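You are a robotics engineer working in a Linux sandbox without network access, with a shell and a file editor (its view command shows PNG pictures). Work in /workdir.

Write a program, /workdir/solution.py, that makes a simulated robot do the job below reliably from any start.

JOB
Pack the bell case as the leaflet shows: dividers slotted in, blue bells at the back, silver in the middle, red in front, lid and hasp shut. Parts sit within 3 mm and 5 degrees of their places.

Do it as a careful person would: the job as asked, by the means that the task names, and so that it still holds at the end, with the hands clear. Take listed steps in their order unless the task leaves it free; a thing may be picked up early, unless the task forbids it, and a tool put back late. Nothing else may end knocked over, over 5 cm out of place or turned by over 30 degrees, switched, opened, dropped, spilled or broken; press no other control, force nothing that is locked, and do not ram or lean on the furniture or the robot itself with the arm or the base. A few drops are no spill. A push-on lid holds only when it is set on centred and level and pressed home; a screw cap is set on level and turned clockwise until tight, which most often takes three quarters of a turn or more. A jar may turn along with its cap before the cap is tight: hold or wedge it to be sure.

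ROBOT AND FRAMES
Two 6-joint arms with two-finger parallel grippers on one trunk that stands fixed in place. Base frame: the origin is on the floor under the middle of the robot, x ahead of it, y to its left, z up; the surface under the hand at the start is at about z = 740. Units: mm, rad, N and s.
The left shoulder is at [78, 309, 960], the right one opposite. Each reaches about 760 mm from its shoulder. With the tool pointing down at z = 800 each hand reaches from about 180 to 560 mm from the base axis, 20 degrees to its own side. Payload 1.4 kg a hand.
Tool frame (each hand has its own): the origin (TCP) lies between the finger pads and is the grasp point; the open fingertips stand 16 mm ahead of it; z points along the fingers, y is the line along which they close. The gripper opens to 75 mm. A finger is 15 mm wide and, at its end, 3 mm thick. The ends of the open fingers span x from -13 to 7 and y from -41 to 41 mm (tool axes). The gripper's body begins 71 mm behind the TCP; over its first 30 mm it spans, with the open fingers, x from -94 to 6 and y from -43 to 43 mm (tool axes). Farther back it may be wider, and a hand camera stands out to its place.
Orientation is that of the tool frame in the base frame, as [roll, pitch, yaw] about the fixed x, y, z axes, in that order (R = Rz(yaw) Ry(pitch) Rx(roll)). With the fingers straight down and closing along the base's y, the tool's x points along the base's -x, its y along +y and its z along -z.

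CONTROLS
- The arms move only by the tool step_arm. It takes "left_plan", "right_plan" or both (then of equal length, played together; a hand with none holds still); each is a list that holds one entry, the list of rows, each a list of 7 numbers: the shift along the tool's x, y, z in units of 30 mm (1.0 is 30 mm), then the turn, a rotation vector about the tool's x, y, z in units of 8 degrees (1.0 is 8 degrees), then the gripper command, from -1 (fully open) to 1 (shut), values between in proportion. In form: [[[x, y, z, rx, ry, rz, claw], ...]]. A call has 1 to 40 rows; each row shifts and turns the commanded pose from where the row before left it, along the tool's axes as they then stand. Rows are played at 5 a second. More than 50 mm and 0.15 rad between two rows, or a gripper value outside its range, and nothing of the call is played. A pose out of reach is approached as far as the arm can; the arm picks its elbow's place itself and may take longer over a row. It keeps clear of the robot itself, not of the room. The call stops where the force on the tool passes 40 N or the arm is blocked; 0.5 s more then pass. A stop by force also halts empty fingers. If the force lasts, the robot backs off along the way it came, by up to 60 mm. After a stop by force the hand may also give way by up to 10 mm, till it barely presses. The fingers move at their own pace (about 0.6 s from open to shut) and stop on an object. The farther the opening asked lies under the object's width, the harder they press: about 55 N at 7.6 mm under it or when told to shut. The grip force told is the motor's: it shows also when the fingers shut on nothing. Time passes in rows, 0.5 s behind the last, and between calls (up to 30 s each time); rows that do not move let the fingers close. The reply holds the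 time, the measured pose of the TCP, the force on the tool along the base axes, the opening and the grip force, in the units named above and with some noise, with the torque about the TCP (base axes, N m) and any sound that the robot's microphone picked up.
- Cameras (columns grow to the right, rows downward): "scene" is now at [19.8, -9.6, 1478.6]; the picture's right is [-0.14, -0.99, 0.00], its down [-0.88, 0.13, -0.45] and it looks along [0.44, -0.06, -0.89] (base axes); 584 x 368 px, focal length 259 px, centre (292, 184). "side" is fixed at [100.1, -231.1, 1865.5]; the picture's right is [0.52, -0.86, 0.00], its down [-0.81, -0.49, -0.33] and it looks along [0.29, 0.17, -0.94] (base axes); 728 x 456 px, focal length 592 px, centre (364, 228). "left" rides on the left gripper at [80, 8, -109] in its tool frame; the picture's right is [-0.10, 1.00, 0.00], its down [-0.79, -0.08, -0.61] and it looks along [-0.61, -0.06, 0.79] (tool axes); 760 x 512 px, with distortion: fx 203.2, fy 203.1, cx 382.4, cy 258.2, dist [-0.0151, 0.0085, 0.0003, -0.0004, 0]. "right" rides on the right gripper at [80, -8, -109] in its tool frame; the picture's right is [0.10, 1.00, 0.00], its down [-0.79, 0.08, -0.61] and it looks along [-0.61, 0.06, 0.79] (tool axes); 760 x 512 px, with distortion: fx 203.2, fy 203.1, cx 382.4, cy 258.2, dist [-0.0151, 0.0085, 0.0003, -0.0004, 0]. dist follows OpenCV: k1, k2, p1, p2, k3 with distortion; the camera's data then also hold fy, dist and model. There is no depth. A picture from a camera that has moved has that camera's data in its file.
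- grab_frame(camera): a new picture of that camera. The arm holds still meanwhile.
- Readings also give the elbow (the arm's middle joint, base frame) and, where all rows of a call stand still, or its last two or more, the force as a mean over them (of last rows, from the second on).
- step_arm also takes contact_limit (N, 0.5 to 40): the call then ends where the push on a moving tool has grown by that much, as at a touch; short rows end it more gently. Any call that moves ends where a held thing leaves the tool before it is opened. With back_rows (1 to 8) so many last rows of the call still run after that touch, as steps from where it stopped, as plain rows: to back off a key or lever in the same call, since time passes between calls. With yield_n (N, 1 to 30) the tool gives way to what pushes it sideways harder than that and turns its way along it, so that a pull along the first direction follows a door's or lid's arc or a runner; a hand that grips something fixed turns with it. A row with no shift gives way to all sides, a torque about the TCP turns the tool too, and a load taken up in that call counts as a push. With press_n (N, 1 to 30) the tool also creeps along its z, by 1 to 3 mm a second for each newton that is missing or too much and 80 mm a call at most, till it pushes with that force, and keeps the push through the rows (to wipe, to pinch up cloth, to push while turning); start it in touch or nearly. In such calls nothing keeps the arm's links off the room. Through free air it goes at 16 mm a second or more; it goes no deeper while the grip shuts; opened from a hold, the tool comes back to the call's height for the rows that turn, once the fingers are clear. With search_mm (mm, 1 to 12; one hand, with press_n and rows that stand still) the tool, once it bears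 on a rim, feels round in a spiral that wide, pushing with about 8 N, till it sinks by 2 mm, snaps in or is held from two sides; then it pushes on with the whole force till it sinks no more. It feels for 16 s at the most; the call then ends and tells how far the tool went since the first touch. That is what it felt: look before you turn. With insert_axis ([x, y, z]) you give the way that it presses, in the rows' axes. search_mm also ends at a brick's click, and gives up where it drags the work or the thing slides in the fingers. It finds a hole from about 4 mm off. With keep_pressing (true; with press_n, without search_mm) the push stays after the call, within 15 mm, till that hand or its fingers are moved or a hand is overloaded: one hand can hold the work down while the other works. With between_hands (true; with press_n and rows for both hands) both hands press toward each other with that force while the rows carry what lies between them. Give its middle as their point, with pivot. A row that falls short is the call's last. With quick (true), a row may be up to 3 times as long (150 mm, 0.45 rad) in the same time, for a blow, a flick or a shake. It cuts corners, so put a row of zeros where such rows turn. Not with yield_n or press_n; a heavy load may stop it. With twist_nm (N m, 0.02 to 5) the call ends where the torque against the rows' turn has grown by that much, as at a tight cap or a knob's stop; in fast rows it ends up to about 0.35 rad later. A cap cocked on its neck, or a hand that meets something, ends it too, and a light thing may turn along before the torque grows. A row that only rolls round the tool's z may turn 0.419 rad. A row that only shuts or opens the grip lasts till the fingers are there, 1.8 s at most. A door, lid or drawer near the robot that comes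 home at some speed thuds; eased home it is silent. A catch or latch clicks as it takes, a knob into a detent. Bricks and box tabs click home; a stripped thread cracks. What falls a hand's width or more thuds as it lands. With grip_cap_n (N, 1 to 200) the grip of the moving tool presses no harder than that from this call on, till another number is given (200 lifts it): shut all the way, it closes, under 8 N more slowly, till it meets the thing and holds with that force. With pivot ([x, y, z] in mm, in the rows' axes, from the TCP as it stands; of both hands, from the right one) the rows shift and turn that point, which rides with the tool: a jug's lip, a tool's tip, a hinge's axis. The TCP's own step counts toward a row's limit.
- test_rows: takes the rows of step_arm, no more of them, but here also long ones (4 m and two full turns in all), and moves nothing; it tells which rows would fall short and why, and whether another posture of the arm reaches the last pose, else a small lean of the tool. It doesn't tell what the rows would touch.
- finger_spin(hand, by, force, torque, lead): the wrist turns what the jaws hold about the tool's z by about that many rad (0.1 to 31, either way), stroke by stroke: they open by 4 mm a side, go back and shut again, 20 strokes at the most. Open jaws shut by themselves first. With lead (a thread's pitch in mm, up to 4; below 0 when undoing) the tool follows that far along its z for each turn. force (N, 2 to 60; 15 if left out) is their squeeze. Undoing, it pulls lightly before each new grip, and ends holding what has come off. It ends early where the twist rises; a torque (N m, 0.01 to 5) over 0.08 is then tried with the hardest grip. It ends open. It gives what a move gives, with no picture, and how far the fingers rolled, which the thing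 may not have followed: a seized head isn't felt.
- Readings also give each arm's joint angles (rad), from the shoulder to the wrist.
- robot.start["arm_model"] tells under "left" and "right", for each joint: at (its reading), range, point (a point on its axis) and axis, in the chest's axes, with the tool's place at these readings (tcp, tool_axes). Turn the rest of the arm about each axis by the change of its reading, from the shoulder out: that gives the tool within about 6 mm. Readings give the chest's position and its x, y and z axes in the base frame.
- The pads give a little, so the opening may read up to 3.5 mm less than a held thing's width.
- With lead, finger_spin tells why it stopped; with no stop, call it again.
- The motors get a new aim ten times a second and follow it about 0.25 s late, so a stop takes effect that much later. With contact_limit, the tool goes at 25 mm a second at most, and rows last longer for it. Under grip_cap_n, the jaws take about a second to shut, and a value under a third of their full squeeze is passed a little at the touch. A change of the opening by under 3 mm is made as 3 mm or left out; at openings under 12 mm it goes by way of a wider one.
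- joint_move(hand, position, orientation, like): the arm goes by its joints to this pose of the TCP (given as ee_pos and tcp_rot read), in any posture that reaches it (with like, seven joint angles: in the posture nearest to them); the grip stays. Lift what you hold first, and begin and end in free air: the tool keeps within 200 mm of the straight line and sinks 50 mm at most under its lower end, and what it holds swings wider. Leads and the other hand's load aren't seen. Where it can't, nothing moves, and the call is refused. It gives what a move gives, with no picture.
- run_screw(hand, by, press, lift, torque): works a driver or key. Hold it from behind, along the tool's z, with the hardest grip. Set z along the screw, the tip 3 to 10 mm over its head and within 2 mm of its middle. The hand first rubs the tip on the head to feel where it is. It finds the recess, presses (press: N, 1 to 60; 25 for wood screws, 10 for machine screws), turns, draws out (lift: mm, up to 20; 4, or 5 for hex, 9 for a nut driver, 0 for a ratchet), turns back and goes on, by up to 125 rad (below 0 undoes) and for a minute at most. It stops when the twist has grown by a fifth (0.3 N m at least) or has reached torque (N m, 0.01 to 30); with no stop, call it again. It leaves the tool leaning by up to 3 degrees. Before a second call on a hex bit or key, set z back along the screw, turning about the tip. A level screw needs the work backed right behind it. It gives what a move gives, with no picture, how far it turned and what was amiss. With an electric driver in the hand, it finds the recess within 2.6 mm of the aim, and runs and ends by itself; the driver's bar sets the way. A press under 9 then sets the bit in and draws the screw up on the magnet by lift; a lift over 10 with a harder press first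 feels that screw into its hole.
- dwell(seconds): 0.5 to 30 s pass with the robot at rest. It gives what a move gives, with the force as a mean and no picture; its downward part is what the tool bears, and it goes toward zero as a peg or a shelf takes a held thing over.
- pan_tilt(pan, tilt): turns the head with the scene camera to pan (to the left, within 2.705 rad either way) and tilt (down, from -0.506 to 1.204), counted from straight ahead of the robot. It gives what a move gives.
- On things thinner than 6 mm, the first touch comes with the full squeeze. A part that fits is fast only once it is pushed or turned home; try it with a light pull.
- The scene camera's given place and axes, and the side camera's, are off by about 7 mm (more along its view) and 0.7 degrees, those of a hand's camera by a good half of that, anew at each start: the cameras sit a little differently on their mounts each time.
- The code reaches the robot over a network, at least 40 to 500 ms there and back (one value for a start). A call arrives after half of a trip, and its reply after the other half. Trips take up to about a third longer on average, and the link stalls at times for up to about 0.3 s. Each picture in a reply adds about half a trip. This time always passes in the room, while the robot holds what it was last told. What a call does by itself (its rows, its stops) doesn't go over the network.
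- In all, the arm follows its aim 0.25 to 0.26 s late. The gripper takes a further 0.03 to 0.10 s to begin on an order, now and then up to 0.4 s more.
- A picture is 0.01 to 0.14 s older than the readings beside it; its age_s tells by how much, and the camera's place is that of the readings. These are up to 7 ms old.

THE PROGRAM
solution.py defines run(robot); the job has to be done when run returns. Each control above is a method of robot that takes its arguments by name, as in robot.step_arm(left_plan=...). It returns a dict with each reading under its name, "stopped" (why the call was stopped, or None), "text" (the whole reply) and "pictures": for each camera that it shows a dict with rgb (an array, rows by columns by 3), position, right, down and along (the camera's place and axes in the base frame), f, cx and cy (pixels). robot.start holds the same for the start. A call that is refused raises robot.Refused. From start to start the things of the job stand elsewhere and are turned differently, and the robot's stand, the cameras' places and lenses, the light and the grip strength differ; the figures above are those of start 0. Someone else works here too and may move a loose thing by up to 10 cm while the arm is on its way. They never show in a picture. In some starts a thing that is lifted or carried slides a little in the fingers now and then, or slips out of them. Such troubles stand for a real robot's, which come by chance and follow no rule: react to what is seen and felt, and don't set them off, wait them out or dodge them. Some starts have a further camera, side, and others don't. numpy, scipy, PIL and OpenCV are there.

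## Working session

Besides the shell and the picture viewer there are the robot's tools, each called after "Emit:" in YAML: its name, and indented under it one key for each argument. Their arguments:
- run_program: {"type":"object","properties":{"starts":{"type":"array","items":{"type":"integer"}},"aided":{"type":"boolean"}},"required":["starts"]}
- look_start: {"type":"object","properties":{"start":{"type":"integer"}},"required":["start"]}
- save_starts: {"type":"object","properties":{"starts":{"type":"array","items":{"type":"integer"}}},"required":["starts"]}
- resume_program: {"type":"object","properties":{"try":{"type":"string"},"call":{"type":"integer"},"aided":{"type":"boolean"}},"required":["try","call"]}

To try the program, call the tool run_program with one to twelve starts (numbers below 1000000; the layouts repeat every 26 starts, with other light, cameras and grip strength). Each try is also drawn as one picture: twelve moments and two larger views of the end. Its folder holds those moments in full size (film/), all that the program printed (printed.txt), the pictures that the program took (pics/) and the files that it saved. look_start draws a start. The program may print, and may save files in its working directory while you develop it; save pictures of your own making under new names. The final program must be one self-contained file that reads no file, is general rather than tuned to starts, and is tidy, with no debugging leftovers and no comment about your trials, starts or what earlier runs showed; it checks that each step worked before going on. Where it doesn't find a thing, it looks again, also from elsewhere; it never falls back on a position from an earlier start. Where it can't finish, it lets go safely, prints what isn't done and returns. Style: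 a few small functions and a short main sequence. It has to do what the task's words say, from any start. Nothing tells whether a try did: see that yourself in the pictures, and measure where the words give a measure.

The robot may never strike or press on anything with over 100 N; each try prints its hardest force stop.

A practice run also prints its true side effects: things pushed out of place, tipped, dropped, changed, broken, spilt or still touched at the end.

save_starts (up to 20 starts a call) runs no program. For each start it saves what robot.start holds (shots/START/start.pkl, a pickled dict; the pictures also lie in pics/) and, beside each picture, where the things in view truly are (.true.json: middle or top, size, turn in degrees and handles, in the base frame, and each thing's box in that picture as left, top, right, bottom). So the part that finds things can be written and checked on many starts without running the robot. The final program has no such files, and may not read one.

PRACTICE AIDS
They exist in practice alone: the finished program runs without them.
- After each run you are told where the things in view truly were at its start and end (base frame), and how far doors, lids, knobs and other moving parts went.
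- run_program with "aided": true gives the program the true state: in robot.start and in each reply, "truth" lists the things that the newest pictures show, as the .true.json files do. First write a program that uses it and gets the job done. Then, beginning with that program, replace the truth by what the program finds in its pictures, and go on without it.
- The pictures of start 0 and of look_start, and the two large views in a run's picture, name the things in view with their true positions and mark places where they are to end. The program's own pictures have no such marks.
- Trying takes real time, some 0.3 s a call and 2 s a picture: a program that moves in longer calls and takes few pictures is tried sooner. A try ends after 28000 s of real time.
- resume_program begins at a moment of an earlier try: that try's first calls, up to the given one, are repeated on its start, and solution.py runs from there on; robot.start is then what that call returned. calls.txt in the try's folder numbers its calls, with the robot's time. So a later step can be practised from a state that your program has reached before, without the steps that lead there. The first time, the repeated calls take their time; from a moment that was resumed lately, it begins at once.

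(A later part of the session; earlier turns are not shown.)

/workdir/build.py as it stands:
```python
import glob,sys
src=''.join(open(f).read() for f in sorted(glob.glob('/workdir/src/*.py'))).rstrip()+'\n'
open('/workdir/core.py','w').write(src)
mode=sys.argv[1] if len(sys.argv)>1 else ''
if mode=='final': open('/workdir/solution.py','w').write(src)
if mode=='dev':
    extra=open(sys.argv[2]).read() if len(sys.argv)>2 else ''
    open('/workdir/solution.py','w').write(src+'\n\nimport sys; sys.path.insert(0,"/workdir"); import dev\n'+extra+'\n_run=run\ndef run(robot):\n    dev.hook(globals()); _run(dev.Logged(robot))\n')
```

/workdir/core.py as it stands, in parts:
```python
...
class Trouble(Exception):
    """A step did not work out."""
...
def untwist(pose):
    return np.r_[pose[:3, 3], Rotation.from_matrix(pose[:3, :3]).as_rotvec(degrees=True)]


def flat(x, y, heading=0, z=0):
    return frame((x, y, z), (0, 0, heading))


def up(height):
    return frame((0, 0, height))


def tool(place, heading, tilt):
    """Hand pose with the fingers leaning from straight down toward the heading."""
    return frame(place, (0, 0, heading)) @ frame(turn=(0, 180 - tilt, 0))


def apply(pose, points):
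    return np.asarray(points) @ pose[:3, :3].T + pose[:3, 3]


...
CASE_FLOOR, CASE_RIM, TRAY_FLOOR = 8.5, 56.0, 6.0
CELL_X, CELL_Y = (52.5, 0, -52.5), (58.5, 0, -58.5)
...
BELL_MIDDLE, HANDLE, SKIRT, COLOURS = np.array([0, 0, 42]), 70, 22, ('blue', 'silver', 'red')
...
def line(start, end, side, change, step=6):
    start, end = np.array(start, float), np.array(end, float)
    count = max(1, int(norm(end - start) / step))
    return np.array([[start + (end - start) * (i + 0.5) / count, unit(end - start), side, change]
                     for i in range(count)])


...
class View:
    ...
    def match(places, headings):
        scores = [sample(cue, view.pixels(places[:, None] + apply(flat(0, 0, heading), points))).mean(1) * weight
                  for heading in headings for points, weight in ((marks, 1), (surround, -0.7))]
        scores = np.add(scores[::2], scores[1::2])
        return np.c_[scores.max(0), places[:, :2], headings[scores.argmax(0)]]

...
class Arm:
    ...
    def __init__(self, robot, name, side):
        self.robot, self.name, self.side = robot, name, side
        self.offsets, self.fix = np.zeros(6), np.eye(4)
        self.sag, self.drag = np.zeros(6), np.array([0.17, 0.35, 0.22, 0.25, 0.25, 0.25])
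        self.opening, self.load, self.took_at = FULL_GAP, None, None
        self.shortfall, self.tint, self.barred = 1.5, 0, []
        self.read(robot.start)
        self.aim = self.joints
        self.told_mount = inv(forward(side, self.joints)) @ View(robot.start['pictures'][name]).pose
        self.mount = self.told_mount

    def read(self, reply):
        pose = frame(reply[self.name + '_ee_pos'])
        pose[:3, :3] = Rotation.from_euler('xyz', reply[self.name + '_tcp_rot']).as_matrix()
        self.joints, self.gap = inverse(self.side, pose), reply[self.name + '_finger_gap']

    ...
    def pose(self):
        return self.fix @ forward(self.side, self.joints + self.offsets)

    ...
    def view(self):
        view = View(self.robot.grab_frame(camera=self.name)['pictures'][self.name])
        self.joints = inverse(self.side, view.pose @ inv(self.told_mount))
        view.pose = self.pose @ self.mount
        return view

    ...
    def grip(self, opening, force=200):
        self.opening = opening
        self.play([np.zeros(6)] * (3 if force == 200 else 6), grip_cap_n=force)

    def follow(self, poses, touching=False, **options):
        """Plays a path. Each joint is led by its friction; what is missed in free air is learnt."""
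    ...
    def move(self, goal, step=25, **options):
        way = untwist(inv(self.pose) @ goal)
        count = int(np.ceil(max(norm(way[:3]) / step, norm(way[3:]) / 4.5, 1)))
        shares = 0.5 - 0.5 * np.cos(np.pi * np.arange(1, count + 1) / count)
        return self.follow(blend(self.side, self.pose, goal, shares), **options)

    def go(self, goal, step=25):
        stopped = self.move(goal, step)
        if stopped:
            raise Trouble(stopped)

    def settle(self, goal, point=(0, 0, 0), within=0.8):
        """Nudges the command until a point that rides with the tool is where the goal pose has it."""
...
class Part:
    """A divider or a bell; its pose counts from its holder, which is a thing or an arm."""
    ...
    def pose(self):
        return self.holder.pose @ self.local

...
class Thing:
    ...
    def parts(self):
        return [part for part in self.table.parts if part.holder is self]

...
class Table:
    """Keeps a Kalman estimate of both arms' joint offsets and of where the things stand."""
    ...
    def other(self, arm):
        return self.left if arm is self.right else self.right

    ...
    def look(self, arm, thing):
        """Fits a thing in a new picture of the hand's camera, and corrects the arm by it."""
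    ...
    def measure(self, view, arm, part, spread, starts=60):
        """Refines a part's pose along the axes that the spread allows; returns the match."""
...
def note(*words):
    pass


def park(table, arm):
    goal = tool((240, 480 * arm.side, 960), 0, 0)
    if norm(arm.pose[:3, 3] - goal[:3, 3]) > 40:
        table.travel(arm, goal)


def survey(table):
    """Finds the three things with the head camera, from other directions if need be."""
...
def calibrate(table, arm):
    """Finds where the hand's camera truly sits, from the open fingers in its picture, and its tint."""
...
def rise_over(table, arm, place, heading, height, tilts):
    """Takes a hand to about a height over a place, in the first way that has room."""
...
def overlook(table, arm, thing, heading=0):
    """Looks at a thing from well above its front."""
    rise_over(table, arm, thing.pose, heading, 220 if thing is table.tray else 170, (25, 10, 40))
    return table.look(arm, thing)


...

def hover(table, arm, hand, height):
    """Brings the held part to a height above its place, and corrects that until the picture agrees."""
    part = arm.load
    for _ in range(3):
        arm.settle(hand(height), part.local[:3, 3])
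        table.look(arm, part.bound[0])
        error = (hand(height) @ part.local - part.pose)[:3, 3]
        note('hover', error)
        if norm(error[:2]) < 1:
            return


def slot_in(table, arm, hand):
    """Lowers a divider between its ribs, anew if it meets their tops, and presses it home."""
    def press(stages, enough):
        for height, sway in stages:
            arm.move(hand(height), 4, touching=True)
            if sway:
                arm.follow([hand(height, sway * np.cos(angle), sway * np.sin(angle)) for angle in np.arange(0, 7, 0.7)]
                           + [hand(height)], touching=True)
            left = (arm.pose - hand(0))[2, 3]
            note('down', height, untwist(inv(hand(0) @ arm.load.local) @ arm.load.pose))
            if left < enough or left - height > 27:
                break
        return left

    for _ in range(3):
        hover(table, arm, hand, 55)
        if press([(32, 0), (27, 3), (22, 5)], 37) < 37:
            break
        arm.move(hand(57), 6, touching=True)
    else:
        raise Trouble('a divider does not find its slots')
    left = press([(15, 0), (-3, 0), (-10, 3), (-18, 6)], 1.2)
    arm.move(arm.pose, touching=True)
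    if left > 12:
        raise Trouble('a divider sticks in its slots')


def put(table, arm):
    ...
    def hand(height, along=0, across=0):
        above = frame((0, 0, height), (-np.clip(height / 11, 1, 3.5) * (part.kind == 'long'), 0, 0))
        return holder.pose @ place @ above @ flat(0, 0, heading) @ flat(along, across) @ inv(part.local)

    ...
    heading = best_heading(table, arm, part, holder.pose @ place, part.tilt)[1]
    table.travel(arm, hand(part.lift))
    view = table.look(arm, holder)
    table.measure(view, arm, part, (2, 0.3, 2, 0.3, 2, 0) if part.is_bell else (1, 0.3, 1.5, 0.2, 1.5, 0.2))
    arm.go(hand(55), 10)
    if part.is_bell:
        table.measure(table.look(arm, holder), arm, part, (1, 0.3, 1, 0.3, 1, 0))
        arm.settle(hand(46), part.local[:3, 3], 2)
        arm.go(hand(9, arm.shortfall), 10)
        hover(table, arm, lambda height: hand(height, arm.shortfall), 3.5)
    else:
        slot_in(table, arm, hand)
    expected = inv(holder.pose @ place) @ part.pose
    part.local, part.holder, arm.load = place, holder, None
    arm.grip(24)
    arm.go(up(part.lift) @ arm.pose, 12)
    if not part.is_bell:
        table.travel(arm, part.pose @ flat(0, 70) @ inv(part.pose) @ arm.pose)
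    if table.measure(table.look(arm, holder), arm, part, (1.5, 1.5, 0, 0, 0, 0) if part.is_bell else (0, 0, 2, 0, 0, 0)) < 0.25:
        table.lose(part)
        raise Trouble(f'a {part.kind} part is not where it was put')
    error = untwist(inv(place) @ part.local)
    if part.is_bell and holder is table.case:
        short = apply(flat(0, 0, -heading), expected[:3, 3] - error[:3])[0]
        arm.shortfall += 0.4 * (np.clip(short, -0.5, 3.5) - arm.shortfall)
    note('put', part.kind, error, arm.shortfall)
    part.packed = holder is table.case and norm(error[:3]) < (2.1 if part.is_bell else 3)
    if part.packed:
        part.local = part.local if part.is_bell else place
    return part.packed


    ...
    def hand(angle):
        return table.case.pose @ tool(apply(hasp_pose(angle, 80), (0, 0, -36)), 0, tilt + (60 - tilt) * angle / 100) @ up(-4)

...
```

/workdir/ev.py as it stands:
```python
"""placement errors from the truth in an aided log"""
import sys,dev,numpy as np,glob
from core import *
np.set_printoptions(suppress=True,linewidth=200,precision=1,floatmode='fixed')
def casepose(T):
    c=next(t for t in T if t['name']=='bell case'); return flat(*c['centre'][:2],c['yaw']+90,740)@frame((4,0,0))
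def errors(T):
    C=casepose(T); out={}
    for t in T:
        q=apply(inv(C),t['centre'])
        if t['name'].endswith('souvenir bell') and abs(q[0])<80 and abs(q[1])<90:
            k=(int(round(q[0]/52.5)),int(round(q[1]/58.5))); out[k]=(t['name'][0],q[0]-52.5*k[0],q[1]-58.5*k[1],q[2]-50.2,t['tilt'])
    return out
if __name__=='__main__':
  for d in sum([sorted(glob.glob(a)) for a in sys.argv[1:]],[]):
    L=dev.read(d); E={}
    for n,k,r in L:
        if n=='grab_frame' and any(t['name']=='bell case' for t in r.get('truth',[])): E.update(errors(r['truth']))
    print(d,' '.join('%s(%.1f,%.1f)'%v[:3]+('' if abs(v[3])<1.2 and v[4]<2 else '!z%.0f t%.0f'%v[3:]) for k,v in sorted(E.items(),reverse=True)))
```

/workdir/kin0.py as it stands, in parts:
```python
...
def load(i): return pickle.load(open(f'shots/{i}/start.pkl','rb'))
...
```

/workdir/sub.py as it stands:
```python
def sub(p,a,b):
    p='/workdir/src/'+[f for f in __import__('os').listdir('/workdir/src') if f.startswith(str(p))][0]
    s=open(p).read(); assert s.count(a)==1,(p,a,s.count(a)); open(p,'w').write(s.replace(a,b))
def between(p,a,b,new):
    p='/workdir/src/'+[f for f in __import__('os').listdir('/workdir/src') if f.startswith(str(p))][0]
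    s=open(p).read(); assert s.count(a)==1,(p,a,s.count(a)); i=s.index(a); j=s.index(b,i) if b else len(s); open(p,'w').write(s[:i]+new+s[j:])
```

Emit:
run_program:
  starts: [9,10,17,19,14,11]
  aided: true

```text
start 9: the program ran to its end; ended at 828 s after 502 calls; force stops 0; side effects: none; picture: runs/031_start9/film.png
truly, at the start (base frame, mm): bell case middle [423.0, 152.0, 768.0], turned -89.0 degrees; long divider middle [459.0, 454.0, 767.0], turned -77.0 degrees; short divider middle [381.0, 436.0, 767.0], turned -77.0 degrees; long divider middle [420.0, 445.0, 767.0], turned -77.0 degrees; short divider middle [342.0, 427.0, 767.0], turned -77.0 degrees; blue souvenir bell middle [460.0, -140.0, 788.0], turned 90.0 degrees; blue souvenir bell middle [310.0, -215.0, 788.0], turned 90.0 degrees; blue souvenir bell middle [385.0, -65.0, 788.0], turned 90.0 degrees; silver souvenir bell middle [310.0, -65.0, 788.0], turned 90.0 degrees; silver souvenir bell middle [460.0, -215.0, 788.0], turned 90.0 degrees; silver souvenir bell middle [385.0, -140.0, 788.0], turned 90.0 degrees; red souvenir bell middle [385.0, -215.0, 788.0], turned 90.0 degrees; red souvenir bell middle [460.0, -65.0, 788.0], turned 90.0 degrees; red souvenir bell middle [310.0, -140.0, 788.0], turned 90.0 degrees; brass hasp middle [557.0, 154.0, 991.0], turned to 80.0 degrees (shut 0.0, open 100.0); bell case lid middle [561.0, 154.0, 877.0], turned to 100.0 degrees (shut 0.0, open 100.0)
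truly, at the end (base frame, mm): bell case middle [423.0, 152.0, 768.0], turned -89.0 degrees; long divider middle [453.0, 152.0, 769.0], turned 91.0 degrees; short divider middle [428.0, 122.0, 769.0], turned -179.0 degrees; long divider middle [401.0, 151.0, 769.0], turned 91.0 degrees; short divider middle [427.0, 181.0, 769.0], turned -179.0 degrees; blue souvenir bell middle [481.0, 93.0, 790.0], turned 163.0 degrees; blue souvenir bell middle [478.0, 152.0, 790.0], turned 141.0 degrees; blue souvenir bell middle [480.0, 211.0, 790.0], turned 101.0 degrees; silver souvenir bell middle [427.0, 211.0, 790.0], turned 117.0 degrees; silver souvenir bell middle [429.0, 95.0, 790.0], turned 115.0 degrees; silver souvenir bell middle [428.0, 151.0, 790.0], turned 92.0 degrees; red souvenir bell middle [373.0, 209.0, 790.0], turned 152.0 degrees; red souvenir bell middle [377.0, 93.0, 790.0], turned 116.0 degrees; red souvenir bell middle [377.0, 151.0, 790.0], turned 67.0 degrees; divider tray middle [399.0, 440.0, 753.0], turned -77.0 degrees; brass hasp middle [339.0, 150.0, 783.0], turned to 0.0 degrees (shut 0.0, open 100.0)
truly, parts that move: brass hasp turns from 0 (shut) to 100 (open) degrees: 80 at the start, -0 to 80.1 on the way, 0 at the end; bell case lid turns from 0 (shut) to 100 (open) degrees: 100 at the start, -0 to 100 on the way, -0 at the end

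start 10: the program ran to its end; ended at 728 s after 435 calls; force stops 0; side effects: none; picture: runs/031_start10/film.png
truly, at the start (base frame, mm): bell case middle [454.0, 16.0, 768.0], turned -82.0 degrees; long divider middle [518.0, 253.0, 767.0], turned -108.0 degrees; short divider middle [441.0, 277.0, 767.0], turned -108.0 degrees; long divider middle [480.0, 265.0, 767.0], turned -108.0 degrees; short divider middle [403.0, 289.0, 767.0], turned -108.0 degrees; blue souvenir bell middle [510.0, -290.0, 788.0], turned 90.0 degrees; blue souvenir bell middle [360.0, -365.0, 788.0], turned 90.0 degrees; blue souvenir bell middle [435.0, -215.0, 788.0], turned 90.0 degrees; silver souvenir bell middle [360.0, -215.0, 788.0], turned 90.0 degrees; silver souvenir bell middle [510.0, -365.0, 788.0], turned 90.0 degrees; silver souvenir bell middle [435.0, -290.0, 788.0], turned 90.0 degrees; red souvenir bell middle [435.0, -365.0, 788.0], turned 90.0 degrees; red souvenir bell middle [510.0, -215.0, 788.0], turned 90.0 degrees; red souvenir bell middle [360.0, -290.0, 788.0], turned 90.0 degrees; divider tray middle [460.0, 271.0, 753.0], turned -108.0 degrees; souvenir bell tray middle [435.0, -290.0, 747.0], turned -90.0 degrees
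truly, at the end (base frame, mm): bell case middle [454.0, 16.0, 768.0], turned -82.0 degrees; long divider middle [484.0, 20.0, 769.0], turned 98.0 degrees; short divider middle [462.0, -12.0, 769.0], turned -172.0 degrees; long divider middle [432.0, 13.0, 769.0], turned 98.0 degrees; short divider middle [454.0, 46.0, 769.0], turned -172.0 degrees; blue souvenir bell middle [519.0, -33.0, 790.0], turned 173.0 degrees; blue souvenir bell middle [503.0, 81.0, 790.0], turned 123.0 degrees; blue souvenir bell middle [511.0, 24.0, 790.0], turned 99.0 degrees; silver souvenir bell middle [460.0, 17.0, 790.0], turned 124.0 degrees; silver souvenir bell middle [467.0, -41.0, 790.0], turned 147.0 degrees; silver souvenir bell middle [451.0, 75.0, 790.0], turned 125.0 degrees; red souvenir bell middle [407.0, 10.0, 790.0], turned 147.0 degrees; red souvenir bell middle [414.0, -47.0, 790.0], turned 121.0 degrees; red souvenir bell middle [399.0, 67.0, 790.0], turned 108.0 degrees; souvenir bell tray middle [435.0, -290.0, 747.0], turned -90.0 degrees; divider tray middle [454.0, 274.0, 753.0], turned -107.0 degrees
truly, parts that move: bell case lid turns from 0 (shut) to 100 (open) degrees: 100 at the start, -0 to 100 on the way, -0 at the end; brass hasp turns from 0 (shut) to 100 (open) degrees: 80 at the start, -0 to 80.1 on the way, 0 at the end

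start 17: the program ran to its end; ended at 774 s after 441 calls; force stops 0; side effects: none; picture: runs/031_start17/film.png
truly, at the start (base frame, mm): bell case middle [447.0, 153.0, 768.0], turned -90.0 degrees; long divider middle [508.0, 424.0, 767.0], turned -78.0 degrees; short divider middle [430.0, 407.0, 767.0], turned -78.0 degrees; long divider middle [469.0, 415.0, 767.0], turned -78.0 degrees; short divider middle [391.0, 399.0, 767.0], turned -78.0 degrees; blue souvenir bell middle [519.0, -141.0, 788.0], turned 87.0 degrees; blue souvenir bell middle [366.0, -209.0, 788.0], turned 87.0 degrees; blue souvenir bell middle [447.0, -63.0, 788.0], turned 87.0 degrees; silver souvenir bell middle [372.0, -59.0, 788.0], turned 87.0 degrees; silver souvenir bell middle [515.0, -216.0, 788.0], turned 87.0 degrees; silver souvenir bell middle [444.0, -138.0, 788.0], turned 87.0 degrees; red souvenir bell middle [441.0, -213.0, 788.0], turned 87.0 degrees; red souvenir bell middle [522.0, -66.0, 788.0], turned 87.0 degrees; red souvenir bell middle [369.0, -134.0, 788.0], turned 87.0 degrees; brass hasp middle [582.0, 154.0, 991.0], turned to 80.0 degrees (shut 0.0, open 100.0); bell case lid middle [585.0, 154.0, 877.0], turned to 100.0 degrees (shut 0.0, open 100.0)
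truly, at the end (base frame, mm): bell case middle [448.0, 153.0, 768.0], turned -90.0 degrees; long divider middle [478.0, 153.0, 769.0], turned 90.0 degrees; short divider middle [452.0, 124.0, 769.0], turned 180.0 degrees; long divider middle [425.0, 153.0, 769.0], turned 90.0 degrees; short divider middle [451.0, 183.0, 769.0], turned -180.0 degrees; blue souvenir bell middle [504.0, 95.0, 790.0], turned 172.0 degrees; blue souvenir bell middle [503.0, 212.0, 790.0], turned 137.0 degrees; blue souvenir bell middle [504.0, 154.0, 790.0], turned 113.0 degrees; silver souvenir bell middle [452.0, 211.0, 790.0], turned 101.0 degrees; silver souvenir bell middle [453.0, 94.0, 790.0], turned 113.0 degrees; silver souvenir bell middle [451.0, 154.0, 790.0], turned 101.0 degrees; red souvenir bell middle [400.0, 96.0, 790.0], turned 113.0 degrees; red souvenir bell middle [400.0, 153.0, 790.0], turned 113.0 degrees; red souvenir bell middle [400.0, 212.0, 790.0], turned 100.0 degrees; divider tray middle [444.0, 410.0, 753.0], turned -78.0 degrees; brass hasp middle [363.0, 153.0, 783.0], turned to -0.0 degrees (shut 0.0, open 100.0)
truly, parts that move: brass hasp turns from 0 (shut) to 100 (open) degrees: 80 at the start, -0 to 80.1 on the way, -0 at the end; bell case lid turns from 0 (shut) to 100 (open) degrees: 100 at the start, -0 to 100 on the way, -0 at the end

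start 19: the program ran to its end; ended at 1010 s after 500 calls; force stops 0; side effects: none; picture: runs/031_start19/film.png
truly, at the start (base frame, mm): bell case middle [458.0, 164.0, 768.0], turned -94.0 degrees; long divider middle [521.0, 392.0, 767.0], turned -85.0 degrees; short divider middle [441.0, 385.0, 767.0], turned -85.0 degrees; long divider middle [481.0, 389.0, 767.0], turned -85.0 degrees; short divider middle [401.0, 382.0, 767.0], turned -85.0 degrees; blue souvenir bell middle [521.0, -124.0, 788.0], turned 173.0 degrees; blue souvenir bell middle [360.0, -215.0, 788.0], turned 90.0 degrees; blue souvenir bell middle [435.0, -65.0, 788.0], turned 90.0 degrees; silver souvenir bell middle [360.0, -65.0, 788.0], turned 90.0 degrees; silver souvenir bell middle [510.0, -215.0, 788.0], turned 90.0 degrees; silver souvenir bell middle [435.0, -140.0, 788.0], turned 90.0 degrees; red souvenir bell middle [448.0, -223.0, 788.0], turned -28.0 degrees; red souvenir bell middle [510.0, -65.0, 788.0], turned 90.0 degrees; red souvenir bell middle [360.0, -140.0, 788.0], turned 90.0 degrees; brass hasp middle [592.0, 154.0, 991.0], turned to 80.0 degrees (shut 0.0, open 100.0); bell case lid middle [596.0, 154.0, 877.0], turned to 100.0 degrees (shut 0.0, open 100.0)
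truly, at the end (base frame, mm): bell case middle [459.0, 163.0, 768.0], turned -94.0 degrees; long divider middle [488.0, 161.0, 769.0], turned 86.0 degrees; short divider middle [461.0, 134.0, 769.0], turned 176.0 degrees; long divider middle [437.0, 165.0, 769.0], turned 86.0 degrees; short divider middle [464.0, 192.0, 769.0], turned 176.0 degrees; blue souvenir bell middle [510.0, 102.0, 790.0], turned -134.0 degrees; blue souvenir bell middle [513.0, 159.0, 790.0], turned 124.0 degrees; blue souvenir bell middle [519.0, 218.0, 790.0], turned 122.0 degrees; silver souvenir bell middle [467.0, 222.0, 790.0], turned 99.0 degrees; silver souvenir bell middle [459.0, 106.0, 790.0], turned 99.0 degrees; silver souvenir bell middle [462.0, 163.0, 790.0], turned 122.0 degrees; red souvenir bell middle [410.0, 166.0, 790.0], turned 28.0 degrees; red souvenir bell middle [408.0, 109.0, 790.0], turned 102.0 degrees; red souvenir bell middle [416.0, 226.0, 790.0], turned 111.0 degrees; divider tray middle [458.0, 387.0, 753.0], turned -86.0 degrees; brass hasp middle [375.0, 169.0, 783.0], turned to -0.0 degrees (shut 0.0, open 100.0)
truly, parts that move: brass hasp turns from 0 (shut) to 100 (open) degrees: 80 at the start, -0 to 80.1 on the way, -0 at the end; bell case lid turns from 0 (shut) to 100 (open) degrees: 100 at the start, -0 to 100 on the way, -0 at the end

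start 14: the program ran to its end; ended at 879 s after 510 calls; force stops 0; side effects: none; picture: runs/031_start14/film.png
truly, at the start (base frame, mm): bell case middle [441.0, -25.0, 768.0], turned -106.0 degrees; long divider middle [460.0, 242.0, 767.0], turned -94.0 degrees; short divider middle [380.0, 247.0, 767.0], turned -94.0 degrees; long divider middle [420.0, 245.0, 767.0], turned -94.0 degrees; short divider middle [340.0, 250.0, 767.0], turned -94.0 degrees; blue souvenir bell middle [466.0, -279.0, 788.0], turned 95.0 degrees; blue souvenir bell middle [323.0, -367.0, 788.0], turned 95.0 degrees; blue souvenir bell middle [385.0, -211.0, 788.0], turned 95.0 degrees; silver souvenir bell middle [310.0, -217.0, 788.0], turned 95.0 degrees; silver souvenir bell middle [473.0, -354.0, 788.0], turned 95.0 degrees; silver souvenir bell middle [392.0, -286.0, 788.0], turned 95.0 degrees; red souvenir bell middle [398.0, -360.0, 788.0], turned 95.0 degrees; red souvenir bell middle [460.0, -204.0, 788.0], turned 95.0 degrees; red souvenir bell middle [317.0, -292.0, 788.0], turned 95.0 degrees; souvenir bell tray middle [392.0, -286.0, 747.0], turned -85.0 degrees; brass hasp middle [570.0, -62.0, 991.0], turned to 80.0 degrees (shut 0.0, open 100.0)
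truly, at the end (base frame, mm): bell case middle [443.0, -26.0, 768.0], turned -106.0 degrees; long divider middle [472.0, -35.0, 769.0], turned -106.0 degrees; short divider middle [439.0, -56.0, 769.0], turned -16.0 degrees; long divider middle [422.0, -20.0, 769.0], turned -106.0 degrees; short divider middle [454.0, 1.0, 769.0], turned -16.0 degrees; blue souvenir bell middle [483.0, -98.0, 790.0], turned 152.0 degrees; blue souvenir bell middle [513.0, 15.0, 790.0], turned 139.0 degrees; blue souvenir bell middle [497.0, -42.0, 790.0], turned 55.0 degrees; silver souvenir bell middle [448.0, -27.0, 790.0], turned 80.0 degrees; silver souvenir bell middle [432.0, -83.0, 790.0], turned 127.0 degrees; silver souvenir bell middle [464.0, 29.0, 790.0], turned 142.0 degrees; red souvenir bell middle [413.0, 43.0, 790.0], turned 151.0 degrees; red souvenir bell middle [382.0, -68.0, 790.0], turned 101.0 degrees; red souvenir bell middle [398.0, -13.0, 790.0], turned 119.0 degrees; souvenir bell tray middle [392.0, -286.0, 747.0], turned -85.0 degrees; divider tray middle [401.0, 246.0, 753.0], turned -94.0 degrees
truly, parts that move: brass hasp turns from 0 (shut) to 100 (open) degrees: 80 at the start, -0 to 80.1 on the way, -0 at the end; bell case lid turns from 0 (shut) to 100 (open) degrees: 100 at the start, -0 to 100 on the way, -0 at the end
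155 Trouble: a divider does not find its slots

start 11: the program ran to its end; ended at 696 s after 418 calls; force stops 0; side effects: none; picture: runs/031_start11/film.png
truly, at the start (base frame, mm): bell case middle [455.0, 49.0, 768.0], turned -111.0 degrees; long divider middle [444.0, 298.0, 767.0], turned -89.0 degrees; short divider middle [364.0, 297.0, 767.0], turned -89.0 degrees; long divider middle [404.0, 298.0, 767.0], turned -89.0 degrees; short divider middle [324.0, 297.0, 767.0], turned -89.0 degrees; blue souvenir bell middle [470.0, -222.0, 788.0], turned 25.0 degrees; blue souvenir bell middle [317.0, -315.0, 788.0], turned 91.0 degrees; blue souvenir bell middle [389.0, -163.0, 788.0], turned 91.0 degrees; silver souvenir bell middle [314.0, -165.0, 788.0], turned 91.0 degrees; silver souvenir bell middle [467.0, -312.0, 788.0], turned 91.0 degrees; silver souvenir bell middle [391.0, -238.0, 788.0], turned 91.0 degrees; red souvenir bell middle [403.0, -328.0, 788.0], turned -64.0 degrees; red souvenir bell middle [464.0, -162.0, 788.0], turned 91.0 degrees; red souvenir bell middle [316.0, -240.0, 788.0], turned 91.0 degrees; souvenir bell tray middle [391.0, -238.0, 747.0], turned -89.0 degrees; brass hasp middle [581.0, 2.0, 991.0], turned to 80.0 degrees (shut 0.0, open 100.0)
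truly, at the end (base frame, mm): bell case middle [456.0, 49.0, 768.0], turned -111.0 degrees; long divider middle [484.0, 39.0, 769.0], turned 69.0 degrees; short divider middle [449.0, 21.0, 769.0], turned -21.0 degrees; long divider middle [435.0, 57.0, 769.0], turned -111.0 degrees; short divider middle [470.0, 75.0, 769.0], turned -21.0 degrees; blue souvenir bell middle [489.0, -27.0, 790.0], turned 61.0 degrees; blue souvenir bell middle [509.0, 28.0, 790.0], turned 140.0 degrees; blue souvenir bell middle [530.0, 84.0, 790.0], turned 128.0 degrees; silver souvenir bell middle [461.0, 49.0, 790.0], turned 104.0 degrees; silver souvenir bell middle [439.0, -7.0, 790.0], turned 105.0 degrees; silver souvenir bell middle [481.0, 103.0, 790.0], turned 132.0 degrees; red souvenir bell middle [411.0, 68.0, 790.0], turned -55.0 degrees; red souvenir bell middle [390.0, 12.0, 790.0], turned 105.0 degrees; red souvenir bell middle [431.0, 121.0, 790.0], turned 93.0 degrees; divider tray middle [384.0, 298.0, 753.0], turned -89.0 degrees; souvenir bell tray middle [391.0, -238.0, 747.0], turned -89.0 degrees
truly, parts that move: brass hasp turns from 0 (shut) to 100 (open) degrees: 80 at the start, -0 to 80.1 on the way, 0 at the end; bell case lid turns from 0 (shut) to 100 (open) degrees: 100 at the start, -0 to 100 on the way, -0 at the end
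```

```bash
cd /workdir && python3 ev.py 'runs/031*' 'runs/029_start0' 'runs/029_start13'; cat > rv.py <<'E'
import sys,glob,re,numpy as np,dev
from ev import errors
R=[]
for d in sum([sorted(glob.glob(a)) for a in sys.argv[1:]],[]):
    L=dev.read(d); E={}
    for n,k,r in L:
        if n=='grab_frame' and any(t['name']=='bell case' for t in r.get('truth',[])): E.update(errors(r['truth']))
    for l in open(d+'/notes.txt'):
        if ' review ' in l:
            v=[float(x) for x in re.findall(r'-?\d+\.\d+',l)]; e=E[(round(v[1]/52.5),round(v[2]/58.5))]
            R.append((v[1],v[0],v[3]-e[1],v[4]-e[2],np.hypot(v[3],v[4])))
R=np.array(R)
for x in (52.5,0,-52.5):
    r=R[R[:,0]==x]; print(x,'match',r[:,1].min(),r[:,1].mean().round(2),'err mean',r[:,2:4].mean(0).round(2),'sd',r[:,2:4].std(0).round(2),'max',np.abs(r[:,2:4]).max(0).round(1),'measured max',np.sort(r[:,4])[-3:].round(1))
E
python3 rv.py 'runs/031*' 'runs/029_start0' 'runs/029_start13'; for s in 9 10 17 19 14 11; do echo $s $(grep -E " put " runs/031_start$s/notes.txt | awk '{print $3}' | tr '\n' ' ') ; done
```

```text
runs/031_start10 b(1.1,-1.0) b(1.1,-0.0) b(1.0,0.9) s(1.2,0.3) s(2.1,0.2) s(0.9,0.2) r(1.1,-0.3) r(1.1,0.6) r(0.1,1.7)
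runs/031_start11 b(0.0,0.7) b(0.5,-0.6) b(1.5,-0.6) s(-0.0,0.9) s(0.7,1.8) s(0.2,0.1) r(-0.6,-0.2) r(-0.3,1.6) r(0.1,0.3)
runs/031_start14 b(-0.5,0.2) b(-0.2,-0.5) b(1.8,0.3) s(1.0,0.2) s(1.1,0.4) s(1.1,0.7) r(0.6,-0.4) r(1.7,0.1) r(1.4,1.3)
runs/031_start17 b(-1.5,0.5) b(-0.5,1.0) b(-0.5,0.5) s(0.0,-0.5) s(-1.0,1.0) s(1.0,-0.5) r(0.5,0.5) r(0.5,0.0) r(0.5,1.5)
runs/031_start19 b(-0.5,0.6) b(-2.4,-0.2) b(-1.4,1.2) s(-0.1,0.9) s(-1.0,0.2) s(-0.0,1.6) r(1.2,1.3) r(-0.6,-0.4) r(1.4,1.1)
runs/031_start9 b(1.5,-0.5) b(-1.5,-1.0) b(0.5,-1.5) s(1.0,0.4) s(1.0,-1.1) s(1.0,1.4) r(-0.5,-0.6) r(2.5,-0.2) r(1.5,0.3)
runs/029_start0 b(-0.2,0.7) b(-0.4,-0.9) b(-1.3,1.5) s(1.1,0.3) s(0.1,1.7) s(0.9,-1.0) r(0.5,-0.0) r(1.4,0.3) r(2.3,0.6)
runs/029_start13 b(0.5,0.5) b(1.5,-1.0) b(-0.5,-0.5) s(1.0,0.6) s(1.0,2.1) s(1.0,0.6) r(0.4,1.7) r(0.5,1.2) r(1.5,1.7)
52.5 match 0.0 0.2 err mean [ 0.0 -0.3] sd [0.5 0.7] max [1.0 1.8] measured max [1.8 1.8 2.1]
0 match 0.28 0.43 err mean [-0.2 -0.2] sd [0.7 0.3] max [1.7 0.8] measured max [1.5 1.6 1.6]
-52.5 match 0.28 0.4 err mean [-0.6 -0.5] sd [0.9 0.5] max [2.8 1.5] measured max [1.8 2.0 2.5]
9 long long short short blue blue blue blue silver silver silver red red red red
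10 long long short short blue blue blue silver silver silver red red red
17 long long short short blue blue blue silver silver silver red red red
19 long long short short blue blue blue blue blue silver silver silver red red red
14 long long short short blue blue blue silver silver silver red red red
11 long long short short blue blue blue silver silver silver red red red
```

```bash
cd /workdir && for s in 9 10 17 19 11; do echo == $s; grep -E " plan | down | put (long|short)" runs/031_start$s/notes.txt | awk '$2=="plan"{printf "\n%s t%s h%s: ",$1,$6,$5} $2=="down"{gsub(/[\[\]]/," "); printf "%s→%s(%s,%s) ",$3,$6,$4,$5} $2=="put"{printf "PUT"}' | head -5; echo; done; echo == 14;  grep -E " plan | down | put (long|short)|hover|TROUB|measure (long|short)" runs/031_start14/notes.txt | awk '$1<215 && $1>95' | cut -c1-90
```

```text
== 9

19 t5 h0: 32→33.5(0.1,1.2) 15→15.6(-1.0,1.1) -3→0.3(0.1,0.9) PUT
46 t5 h0: 32→31.8(-0.7,1.8) 15→14.4(-1.5,1.2) -3→-0.1(-0.4,0.8) PUT
82 t15 h0: 32→47.5(1.0,-0.9) 27→27.6(-0.2,0.2) 15→14.2(-0.8,-0.6) -3→7.5(-0.9,-0.9) -10→6.8(-0.7,-1.3) -18→4.7(-0.1,-2.3) PUT
116 t15 h0: 32→33.3(0.7,0.3) 15→15.9(-0.3,-1.0) -3→-0.3(0.5,-0.5) PUT

== 10

15 t25 h0: 32→31.8(-0.1,2.0) 15→15.3(0.4,2.7) -3→-0.8(0.9,1.6) PUT
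48 t15 h0: 32→32.5(0.1,1.7) 15→17.1(0.2,2.0) -3→-0.1(0.3,2.1) PUT
75 t25 h0: 32→33.1(0.3,-0.3) 15→14.9(0.7,0.4) -3→-0.2(0.4,-0.5) PUT
105 t15 h0: 32→31.3(0.1,0.3) 15→14.4(0.1,0.3) -3→0.2(0.3,-0.1) PUT

== 17

19 t5 h0: 32→31.8(-0.1,0.9) 15→15.2(-0.8,1.0) -3→2.2(-0.5,1.2) -10→-0.6(-0.9,1.0) PUT
49 t5 h0: 32→32.5(-0.1,0.9) 15→15.1(-0.4,0.8) -3→1.3(0.2,0.8) -10→1.0(-0.1,1.0) PUT
79 t15 h0: 32→43.2(0.6,-0.3) 27→42.3(0.7,-0.3) 22→21.7(-0.7,-0.8) 15→16.9(0.3,-0.4) -3→-1.3(0.3,-0.5) PUT
108 t15 h0: 32→32.6(1.4,-0.0) 15→16.1(0.9,-0.6) -3→-0.1(1.3,-0.6) PUT

== 19

19 t5 h180: 32→32.3(0.3,-0.7) 15→15.4(0.5,-0.5) -3→4.4(-0.8,-0.6) -10→0.4(-1.6,-1.0) PUT
50 t5 h0: 32→32.2(0.0,0.3) 15→16.5(0.3,0.5) -3→-0.6(0.2,0.3) PUT
74 t15 h0: 32→45.6(2.1,-0.2) 27→44.7(2.6,1.0) 22→43.7(2.5,0.7) 32→45.0(1.5,-0.6) 27→44.0(1.6,-0.9) 22→23.0(0.2,-0.1) 15→16.8(-0.0,-0.4) -3→0.1(1.1,-0.0) PUT
123 t15 h0: 32→33.2(0.8,-0.2) 15→13.9(1.2,-0.4) -3→-1.0(1.6,-0.2) PUT

== 11

19 t5 h180: 32→35.2(-2.0,-0.3) 15→17.1(-1.8,-0.1) -3→1.3(-2.1,-0.3) -10→-0.0(-2.3,-0.3) PUT
59 t5 h180: 32→33.4(0.9,1.0) 15→16.9(0.5,1.3) -3→-0.9(0.5,0.6) PUT
86 t15 h180: 32→30.9(-0.5,-0.3) 15→13.9(-0.7,-0.2) -3→0.4(-0.1,-0.0) PUT
116 t15 h180: 32→32.0(0.6,0.4) 15→15.3(0.4,-0.3) -3→-0.4(0.2,-0.1) PUT

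== 14
 98 measure short 0.42 [ 0.9  0.4  0.1  0.0 -0.5 -0.2]
108 hover [1.0 0.5 0.6]
117 hover [ 0.9 -0.1  0.8]
118 down 32 [ 1.6 -1.3 46.0 -0.1 -0.3 -0.1]
120 down 27 [ 1.1 -1.4 45.3 -0.3 -0.6 -0.1]
122 down 22 [ 1.0 -1.5 44.3 -0.3 -0.8 -0.1]
129 hover [-0.5 -1.0  0.1]
133 hover [-0.1 -1.3  1.6]
136 hover [-0.4 -0.9  0.2]
137 down 32 [ 1.2  1.1 45.4  0.2 -0.3  0.1]
139 down 27 [ 1.1  1.2 44.7 -0.1 -0.5  0.0]
141 down 22 [ 1.2  0.9 44.0  0.3 -0.7  0.1]
145 hover [ 0.8 -1.1  1.4]
149 hover [-0.3 -0.1  0.1]
150 down 32 [ 2.3 -0.5 46.2 -0.1 -0.5  0.0]
152 down 27 [ 2.6 -0.7 46.0 -0.2 -0.8  0.1]
154 down 22 [ 1.9 -0.9 44.3 -0.2 -1.0 -0.1]
155 TROUBLE a divider does not find its slots
162 measure short 0.46 [ 0.4  0.1  0.4  0.0  0.1 -0.1]
166 hover [-0.5  0.1  0.1]
167 down 32 [ 1.4 -0.3 45.4 -0.2 -0.7  0.0]
169 down 27 [ 1.1  0.1 44.3  0.0 -0.8  0.0]
171 down 22 [-1.5  0.6 20.4  0.4  0.2 -0.1]
172 down 15 [-0.7  0.8 16.3  0.3  0.0  0.0]
173 down -3 [-0.3  0.7 -0.2  0.2 -0.2  0.1]
180 measure short 0.80 [0.0 0.0 0.2 0.0 0.0 0.0]
180 put short [0.0 0.0 0.2 0.0 0.0 0.0] 1.50
180 plan left 12.24 180 15
182 measure short 0.52 [-1.5  3.2  0.0  0.0  0.0  0.5]
184 measure short 0.62 [-0.3  0.1  0.0  0.0  0.0 -0.2]
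196 measure short 0.42 [-0.3  0.3 -0.6 -0.0 -0.4 -0.1]
199 hover [0.5 0.7 1.6]
200 down 32 [ 1.4 -0.3 34.2  0.1 -0.4 -0.2]
201 down 15 [ 1.1 -0.4 17.5 -0.1 -0.4 -0.1]
202 down -3 [ 0.7 -0.9 -0.8 -0.1 -0.2 -0.0]
207 measure short 0.77 [ 0.0  0.0 -0.2  0.0  0.0  0.0]
207 put short [ 0.0  0.0 -0.2  0.0  0.0  0.0] 1.50
207 plan right 8.21 -48 40
```

```bash
cd /workdir && cat > pv.py <<'E'
"""post-put measurement and true error of bells, along and across the hand's heading"""
import sys,glob,re,numpy as np,dev
from ev import *
R=[];D=[]
for d in sum([sorted(glob.glob(a)) for a in sys.argv[1:]],[]):
    L=dev.read(d)
    for l in open(d+'/notes.txt'):
        m=re.match(r' *(\d+) put (blue|silver|red)',l)
        if m:
            n=int(m[1]); v=[float(x) for x in re.findall(r'-?\d+\.\d+',l)]; T=L[n][2]['truth']; arm=next(iter(L[n][2]['pictures']))
            if not any(t['name']=='bell case' for t in T): continue
            r=L[n-1][2]; C=casepose(T); q=apply(inv(C),r[arm+'_ee_pos']); E=errors(T)
            k=min(E,key=lambda k:np.hypot(q[0]-52.5*k[0],q[1]-58.5*k[1]),default=None)
            if k is None or np.hypot(q[0]-52.5*k[0],q[1]-58.5*k[1])>30: continue
            x=inv(C)[:3,:3]@Rotation.from_euler('xyz',r[arm+'_tcp_rot']).as_matrix()[:,0]; h=np.degrees(np.arctan2(-x[1],-x[0])); F=flat(0,0,-h)
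            R.append((arm=='left',k[0],h,*apply(F,(*E[k][1:3],0))[:2],*apply(F,(*v[:2],0))[:2],*E[k][1:3],*v[:2]))
    T=[r['truth'] for n,k,r in L if n=='grab_frame' and sum(t['name'].endswith('divider') for t in r.get('truth',[]))==4 and any(t['name']=='bell case' for t in r['truth'])][-1]
    q=np.array([apply(inv(casepose(T)),t['centre']) for t in T if t['name'].endswith('divider')]); 
    if np.abs(q[:,:2]).max()<50: D.append(q.mean(0))
R=np.array(R,float); np.set_printoptions(precision=2); print('dividers mean',np.mean(D,0),len(D))
for a in (0,1):
  for x in (1,0,-1):
    r=R[(R[:,0]==a)&(R[:,1]==x)]
    if len(r): print('RL'[a],x,len(r),'head %.0f'%r[:,2].mean(),'true',r[:,3:5].mean(0),r[:,3:5].std(0),'meas-true',(r[:,5:7]-r[:,3:5]).mean(0),(r[:,5:7]-r[:,3:5]).std(0),'| case axes true',r[:,7:9].mean(0),'meas-true',(r[:,9:11]-r[:,7:9]).mean(0))
E
python3 pv.py 'runs/031*' 'runs/029_start0' 'runs/029_start13' 'runs/022*'
```

```text
dividers mean [-0.30  0.02 29.00] 12
R 1 14 head 12 true [ 0.34 -0.31] [0.89 0.77] meas-true [ 0.04 -0.13] [0.41 0.46] | case axes true [ 0.37 -0.22] meas-true [ 0.06 -0.13]
R 0 21 head 36 true [0.75 0.15] [0.62 0.86] meas-true [ 0.07 -0.34] [0.58 0.40] | case axes true [0.46 0.54] meas-true [ 0.27 -0.21]
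R -1 26 head 40 true [0.80 0.00] [0.88 0.74] meas-true [-0.42 -0.12] [0.67 0.45] | case axes true [0.67 0.44] meas-true [-0.29 -0.31]
L 1 21 head -12 true [-0.99  0.38] [0.90 0.63] meas-true [ 0.51 -0.25] [0.57 0.41] | case axes true [-0.89  0.58] meas-true [ 0.47 -0.32]
L 0 9 head -25 true [-0.17  0.22] [0.70 0.77] meas-true [0.30 0.12] [0.73 0.33] | case axes true [-0.11  0.32] meas-true [ 0.38 -0.01]
L -1 5 head -31 true [-0.04  0.29] [0.78 0.25] meas-true [-0.11  0.06] [0.99 0.52] | case axes true [0.09 0.26] meas-true [-0.07  0.10]
```

```bash
cd /workdir && sed -i 's/@frame((4,0,0))/@frame((3.7,0,0))/' ev.py && cat > pv2.py <<'E'
import sys,glob,re,numpy as np,dev
from ev import *
R=[]
for d in sum([sorted(glob.glob(a)) for a in sys.argv[1:]],[]):
    L=dev.read(d); sf={'left':1.5,'right':1.5}; hov=None; line=[]
    for l in open(d+'/notes.txt'):
        if ' hover ' in l: hov=[float(x) for x in re.findall(r'-?\d+\.\d+',l)]
        m=re.match(r' *(\d+) put (blue|silver|red)',l)
        if m:
            n=int(m[1]); v=[float(x) for x in re.findall(r'-?\d+\.\d+',l)]; T=L[n][2]['truth']; arm=next(iter(L[n][2]['pictures'])); s=sf[arm]; sf[arm]=v[-1]
            if not any(t['name']=='bell case' for t in T): continue
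            r=L[n-1][2]; C=casepose(T); q=apply(inv(C),r[arm+'_ee_pos']); E=errors(T)
            k=min(E,key=lambda k:np.hypot(q[0]-52.5*k[0],q[1]-58.5*k[1]),default=None)
            if k is None or np.hypot(q[0]-52.5*k[0],q[1]-58.5*k[1])>30: continue
            M=Rotation.from_euler('xyz',r[arm+'_tcp_rot']).as_matrix(); x=inv(C)[:3,:3]@M[:,0]; h=np.degrees(np.arctan2(-x[1],-x[0])); F=flat(0,0,-h); tilt=np.degrees(np.arccos(-M[2,2]))
            e=apply(F,(*E[k][1:3],0)); me=apply(F,(*v[:2],0)); hv=(F@inv(C))[:3,:3]@hov
            R.append((arm=='left',k[0],h,tilt,s,e[0],e[1],me[0],me[1],hv[0],hv[1],hv[2])); line.append('%s%d:%.1f'%(arm[0],tilt,s-hv[0]-e[0]))
    print(d[5:],' '.join(line))
R=np.array(R,float); np.set_printoptions(precision=2); need=R[:,4]-R[:,9]-R[:,5]
for a in (0,1):
  for lo,hi in ((15,28),(28,36),(36,50)):
    s=(R[:,0]==a)&(R[:,3]>lo)&(R[:,3]<=hi)
    if s.any(): print('RL'[a],lo,s.sum(),'need %.2f sd %.2f'%(need[s].mean(),need[s].std()),'across %.2f sd %.2f'%((R[s,6]+R[s,10]).mean(),(R[s,6]+R[s,10]).std()),'hover',R[s,9:12].mean(0),R[s,9:12].std(0))
print('corr hover/true',np.corrcoef(R[:,9],R[:,5])[0,1],np.corrcoef(R[:,10],R[:,6])[0,1],'z/need',np.corrcoef(R[:,11],need)[0,1])
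E
python3 pv2.py 'runs/031*' 'runs/029_start0' 'runs/029_start13' 'runs/022*'
```

```text
031_start10 r34:1.2 r35:1.1 r35:0.9 r24:0.2 r19:-0.3 r29:0.8 r20:-0.1 r20:-0.2 r27:0.1
031_start11 l41:1.2 r39:2.2 r38:1.1 r39:1.8 r24:0.8 r23:0.7 r31:1.7 r23:0.3 r21:0.3
031_start14 r38:2.5 r38:2.8 r39:1.1 r24:1.9 r23:1.0 r33:1.5 r24:1.8 r23:1.8 r32:0.5
031_start17 l41:2.3 l41:2.6 r41:1.5 l27:0.7 r41:1.0 r33:1.7 l26:1.0 r33:1.3 r25:-0.0
031_start19 l35:2.0 l34:3.2 l33:2.6 l18:1.6 l34:1.5 r40:2.1 l26:1.5 r41:2.1 r32:0.7
031_start9 l39:1.7 l40:0.4 l40:2.2 r38:1.4 l23:1.1 r40:2.5 r33:0.7 r42:2.8 r31:1.0 r32:0.7 r24:-0.3
029_start0 l39:2.0 r40:2.8 l38:2.4 r40:2.2 r32:1.3 r32:1.6 r31:1.2 r24:0.7 r33:-0.0
029_start13 l38:1.4 r37:1.7 r37:2.3 r38:1.7 r30:1.2 r31:1.1 r30:-0.0 r20:0.4 r30:-0.2
022_start0 l39:2.8
022_start12 l41:1.8 l41:2.7 l42:1.8 l27:1.6 l40:2.4 r43:1.1 l25:0.5 r43:1.8 r34:0.2
022_start4 l37:2.9 l38:1.8 l36:1.7 l22:1.8 l29:1.8 l38:0.8 l20:0.8 l36:1.8 r38:0.9
022_start9 l41:2.8 l40:2.6 r39:2.2
R 15 17 need 0.53 sd 0.70 across 0.08 sd 0.45 hover [-0.16  0.30 -0.38] [0.35 0.61 0.69]
R 28 22 need 0.91 sd 0.54 across -0.09 sd 0.51 hover [-0.49  0.04 -0.20] [0.41 0.52 0.56]
R 36 22 need 1.89 sd 0.60 across 0.03 sd 0.51 hover [-0.61  0.20 -0.10] [0.56 0.56 0.82]
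L 15 9 need 1.16 sd 0.44 across 0.11 sd 0.29 hover [ 0.27 -0.18  0.02] [0.42 0.46 0.73]
L 28 5 need 2.23 sd 0.63 across 0.21 sd 0.31 hover [ 0.58  0.02 -0.06] [0.24 0.55 0.39]
L 36 21 need 2.00 sd 0.66 across 0.17 sd 0.44 hover [ 0.00 -0.35  0.01] [0.47 0.45 0.71]
corr hover/true -0.5324404291457268 -0.805827530698919 z/need 0.0987246524508545
```

```bash
cd /workdir && cat > e4.py <<'E'
from sub import *
sub(60,'''        arm.go(hand(9, arm.shortfall), 10)
        hover(table, arm, lambda height: hand(height, arm.shortfall), 3.5)
''','''        ahead = 0.07 * (part.tilt - 13)  # a bell comes to rest nearer to a leaning hand
        arm.go(hand(9, ahead), 10)
        hover(table, arm, hand(3.5, ahead))
''')
between(60,"def hover(table","def slot_in(",'''def hover(table, arm, goal):
    """Takes the hand to the goal, and corrects it until the picture has the held part where it should be."""
    part = arm.load
    for _ in range(5):
        arm.settle(goal(), part.local[:3, 3], 0.6)
        table.look(arm, part.bound[0])
        error = (goal() @ part.local - part.pose)[:3, 3]
        note('hover', error)
        if norm(error[:2]) < 0.75:
            return


''')
sub(60,"hover(table, arm, hand(3.5, ahead))","hover(table, arm, lambda: hand(3.5, ahead))")
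between(60,"    def press(stages, enough):","    arm.move(arm.pose, touching=True)",'''    def press(stages, enough):
        for height, sway in stages:
            arm.move(hand(height, along), 4, touching=True)
            if sway:
                arm.follow([hand(height, along + sway * np.cos(angle), sway * np.sin(angle))
                            for angle in np.arange(0, 7, 0.7)] + [hand(height, along)], touching=True)
            left = (arm.pose - hand(0))[2, 3]
            note('down', height, untwist(inv(hand(0) @ arm.load.local) @ arm.load.pose))
            if left < enough or left - height > 27:
                break
        return left

    for along in (-1, -2.5, 0.5):
        hover(table, arm, lambda: hand(55, along))
        if press([(32, 0), (39, 4), (28, 4)], 37) < 37:
            break
        arm.move(hand(57), 6, touching=True)
    else:
        raise Trouble('a divider does not find its slots')
    left = press([(15, 0), (-3, 0), (-10, 3), (-18, 6)], 1.2)
''')
sub(60,"    expected = inv(holder.pose @ place) @ part.pose\n","")
between(60,"    if part.is_bell and holder is table.case:\n        short =","    note('put'","")
sub(60,"note('put', part.kind, error, arm.shortfall)","note('put', part.kind, error, 0.07 * (part.tilt - 13))")
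sub(40,"        self.shortfall, self.tint, self.barred = 1.5, 0, []\n","        self.tint, self.barred = 0, []\n")
E
python3 e4.py; cat > x_rev.py <<'E'
def run(robot):
    table = Table(robot)
    for arm in table.arms:
        arm.grip(26); arm.go(up(40)@arm.pose); arm.go(tool((240, 480 * arm.side, 960), 0, 0)); arm.grip(75)
    def add(kind,place): p=Part(kind,table.case,place); p.packed=True; p.bound=(table.case,place); table.parts.append(p)
    survey(table); calibrate(table,table.right); park(table,table.right); calibrate(table,table.left)
    for x in (26.25,-26.25): add('long',flat(x,0,90,CASE_FLOOR))
    for y in (-29.25,29.25): add('short',flat(0,y,0,CASE_FLOOR))
    for c,x in zip(COLOURS,CELL_X):
        for y in CELL_Y: add(c,flat(x,y,0,CASE_FLOOR))
    for arm in table.arms:
        park(table,table.other(arm))
        for h in (0,30,-30): overlook(table,arm,table.case,h)
        for opening in (26,75):
          arm.grip(opening)
          for x,y,h in [(x,y,h) for x in (30,90) for y in (58,-58) for h in (-45,0,45)]:
            try:
                rise_over(table,arm,table.case.pose@flat(x,y),h,130,(0,12,25,40)); view=table.look(arm,table.case)
            except Trouble as e: print(e); continue
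            eye=apply(inv(table.case.pose),view.pose[:3,3])
            for b in table.parts[4:]:
                m=table.measure(view,arm,b,(2,2,0,0,0,0)); note('rev',arm.name,opening,float(x),float(y),float(h),eye,m,b.bound[1][:2,3],(b.local-b.bound[1])[:2,3]); b.local=b.bound[1]
E
python3 build.py dev x_rev.py; for s in 9 14; do grep -m1 -B6 " review " runs/031_start$s/notes.txt | grep put; done
```

```text
464 put red [0.2 0.3 0.0 0.0 0.0 0.0] 1.22
471 put red [1.2 1.1 0.0 0.0 0.0 0.0] 1.42
```

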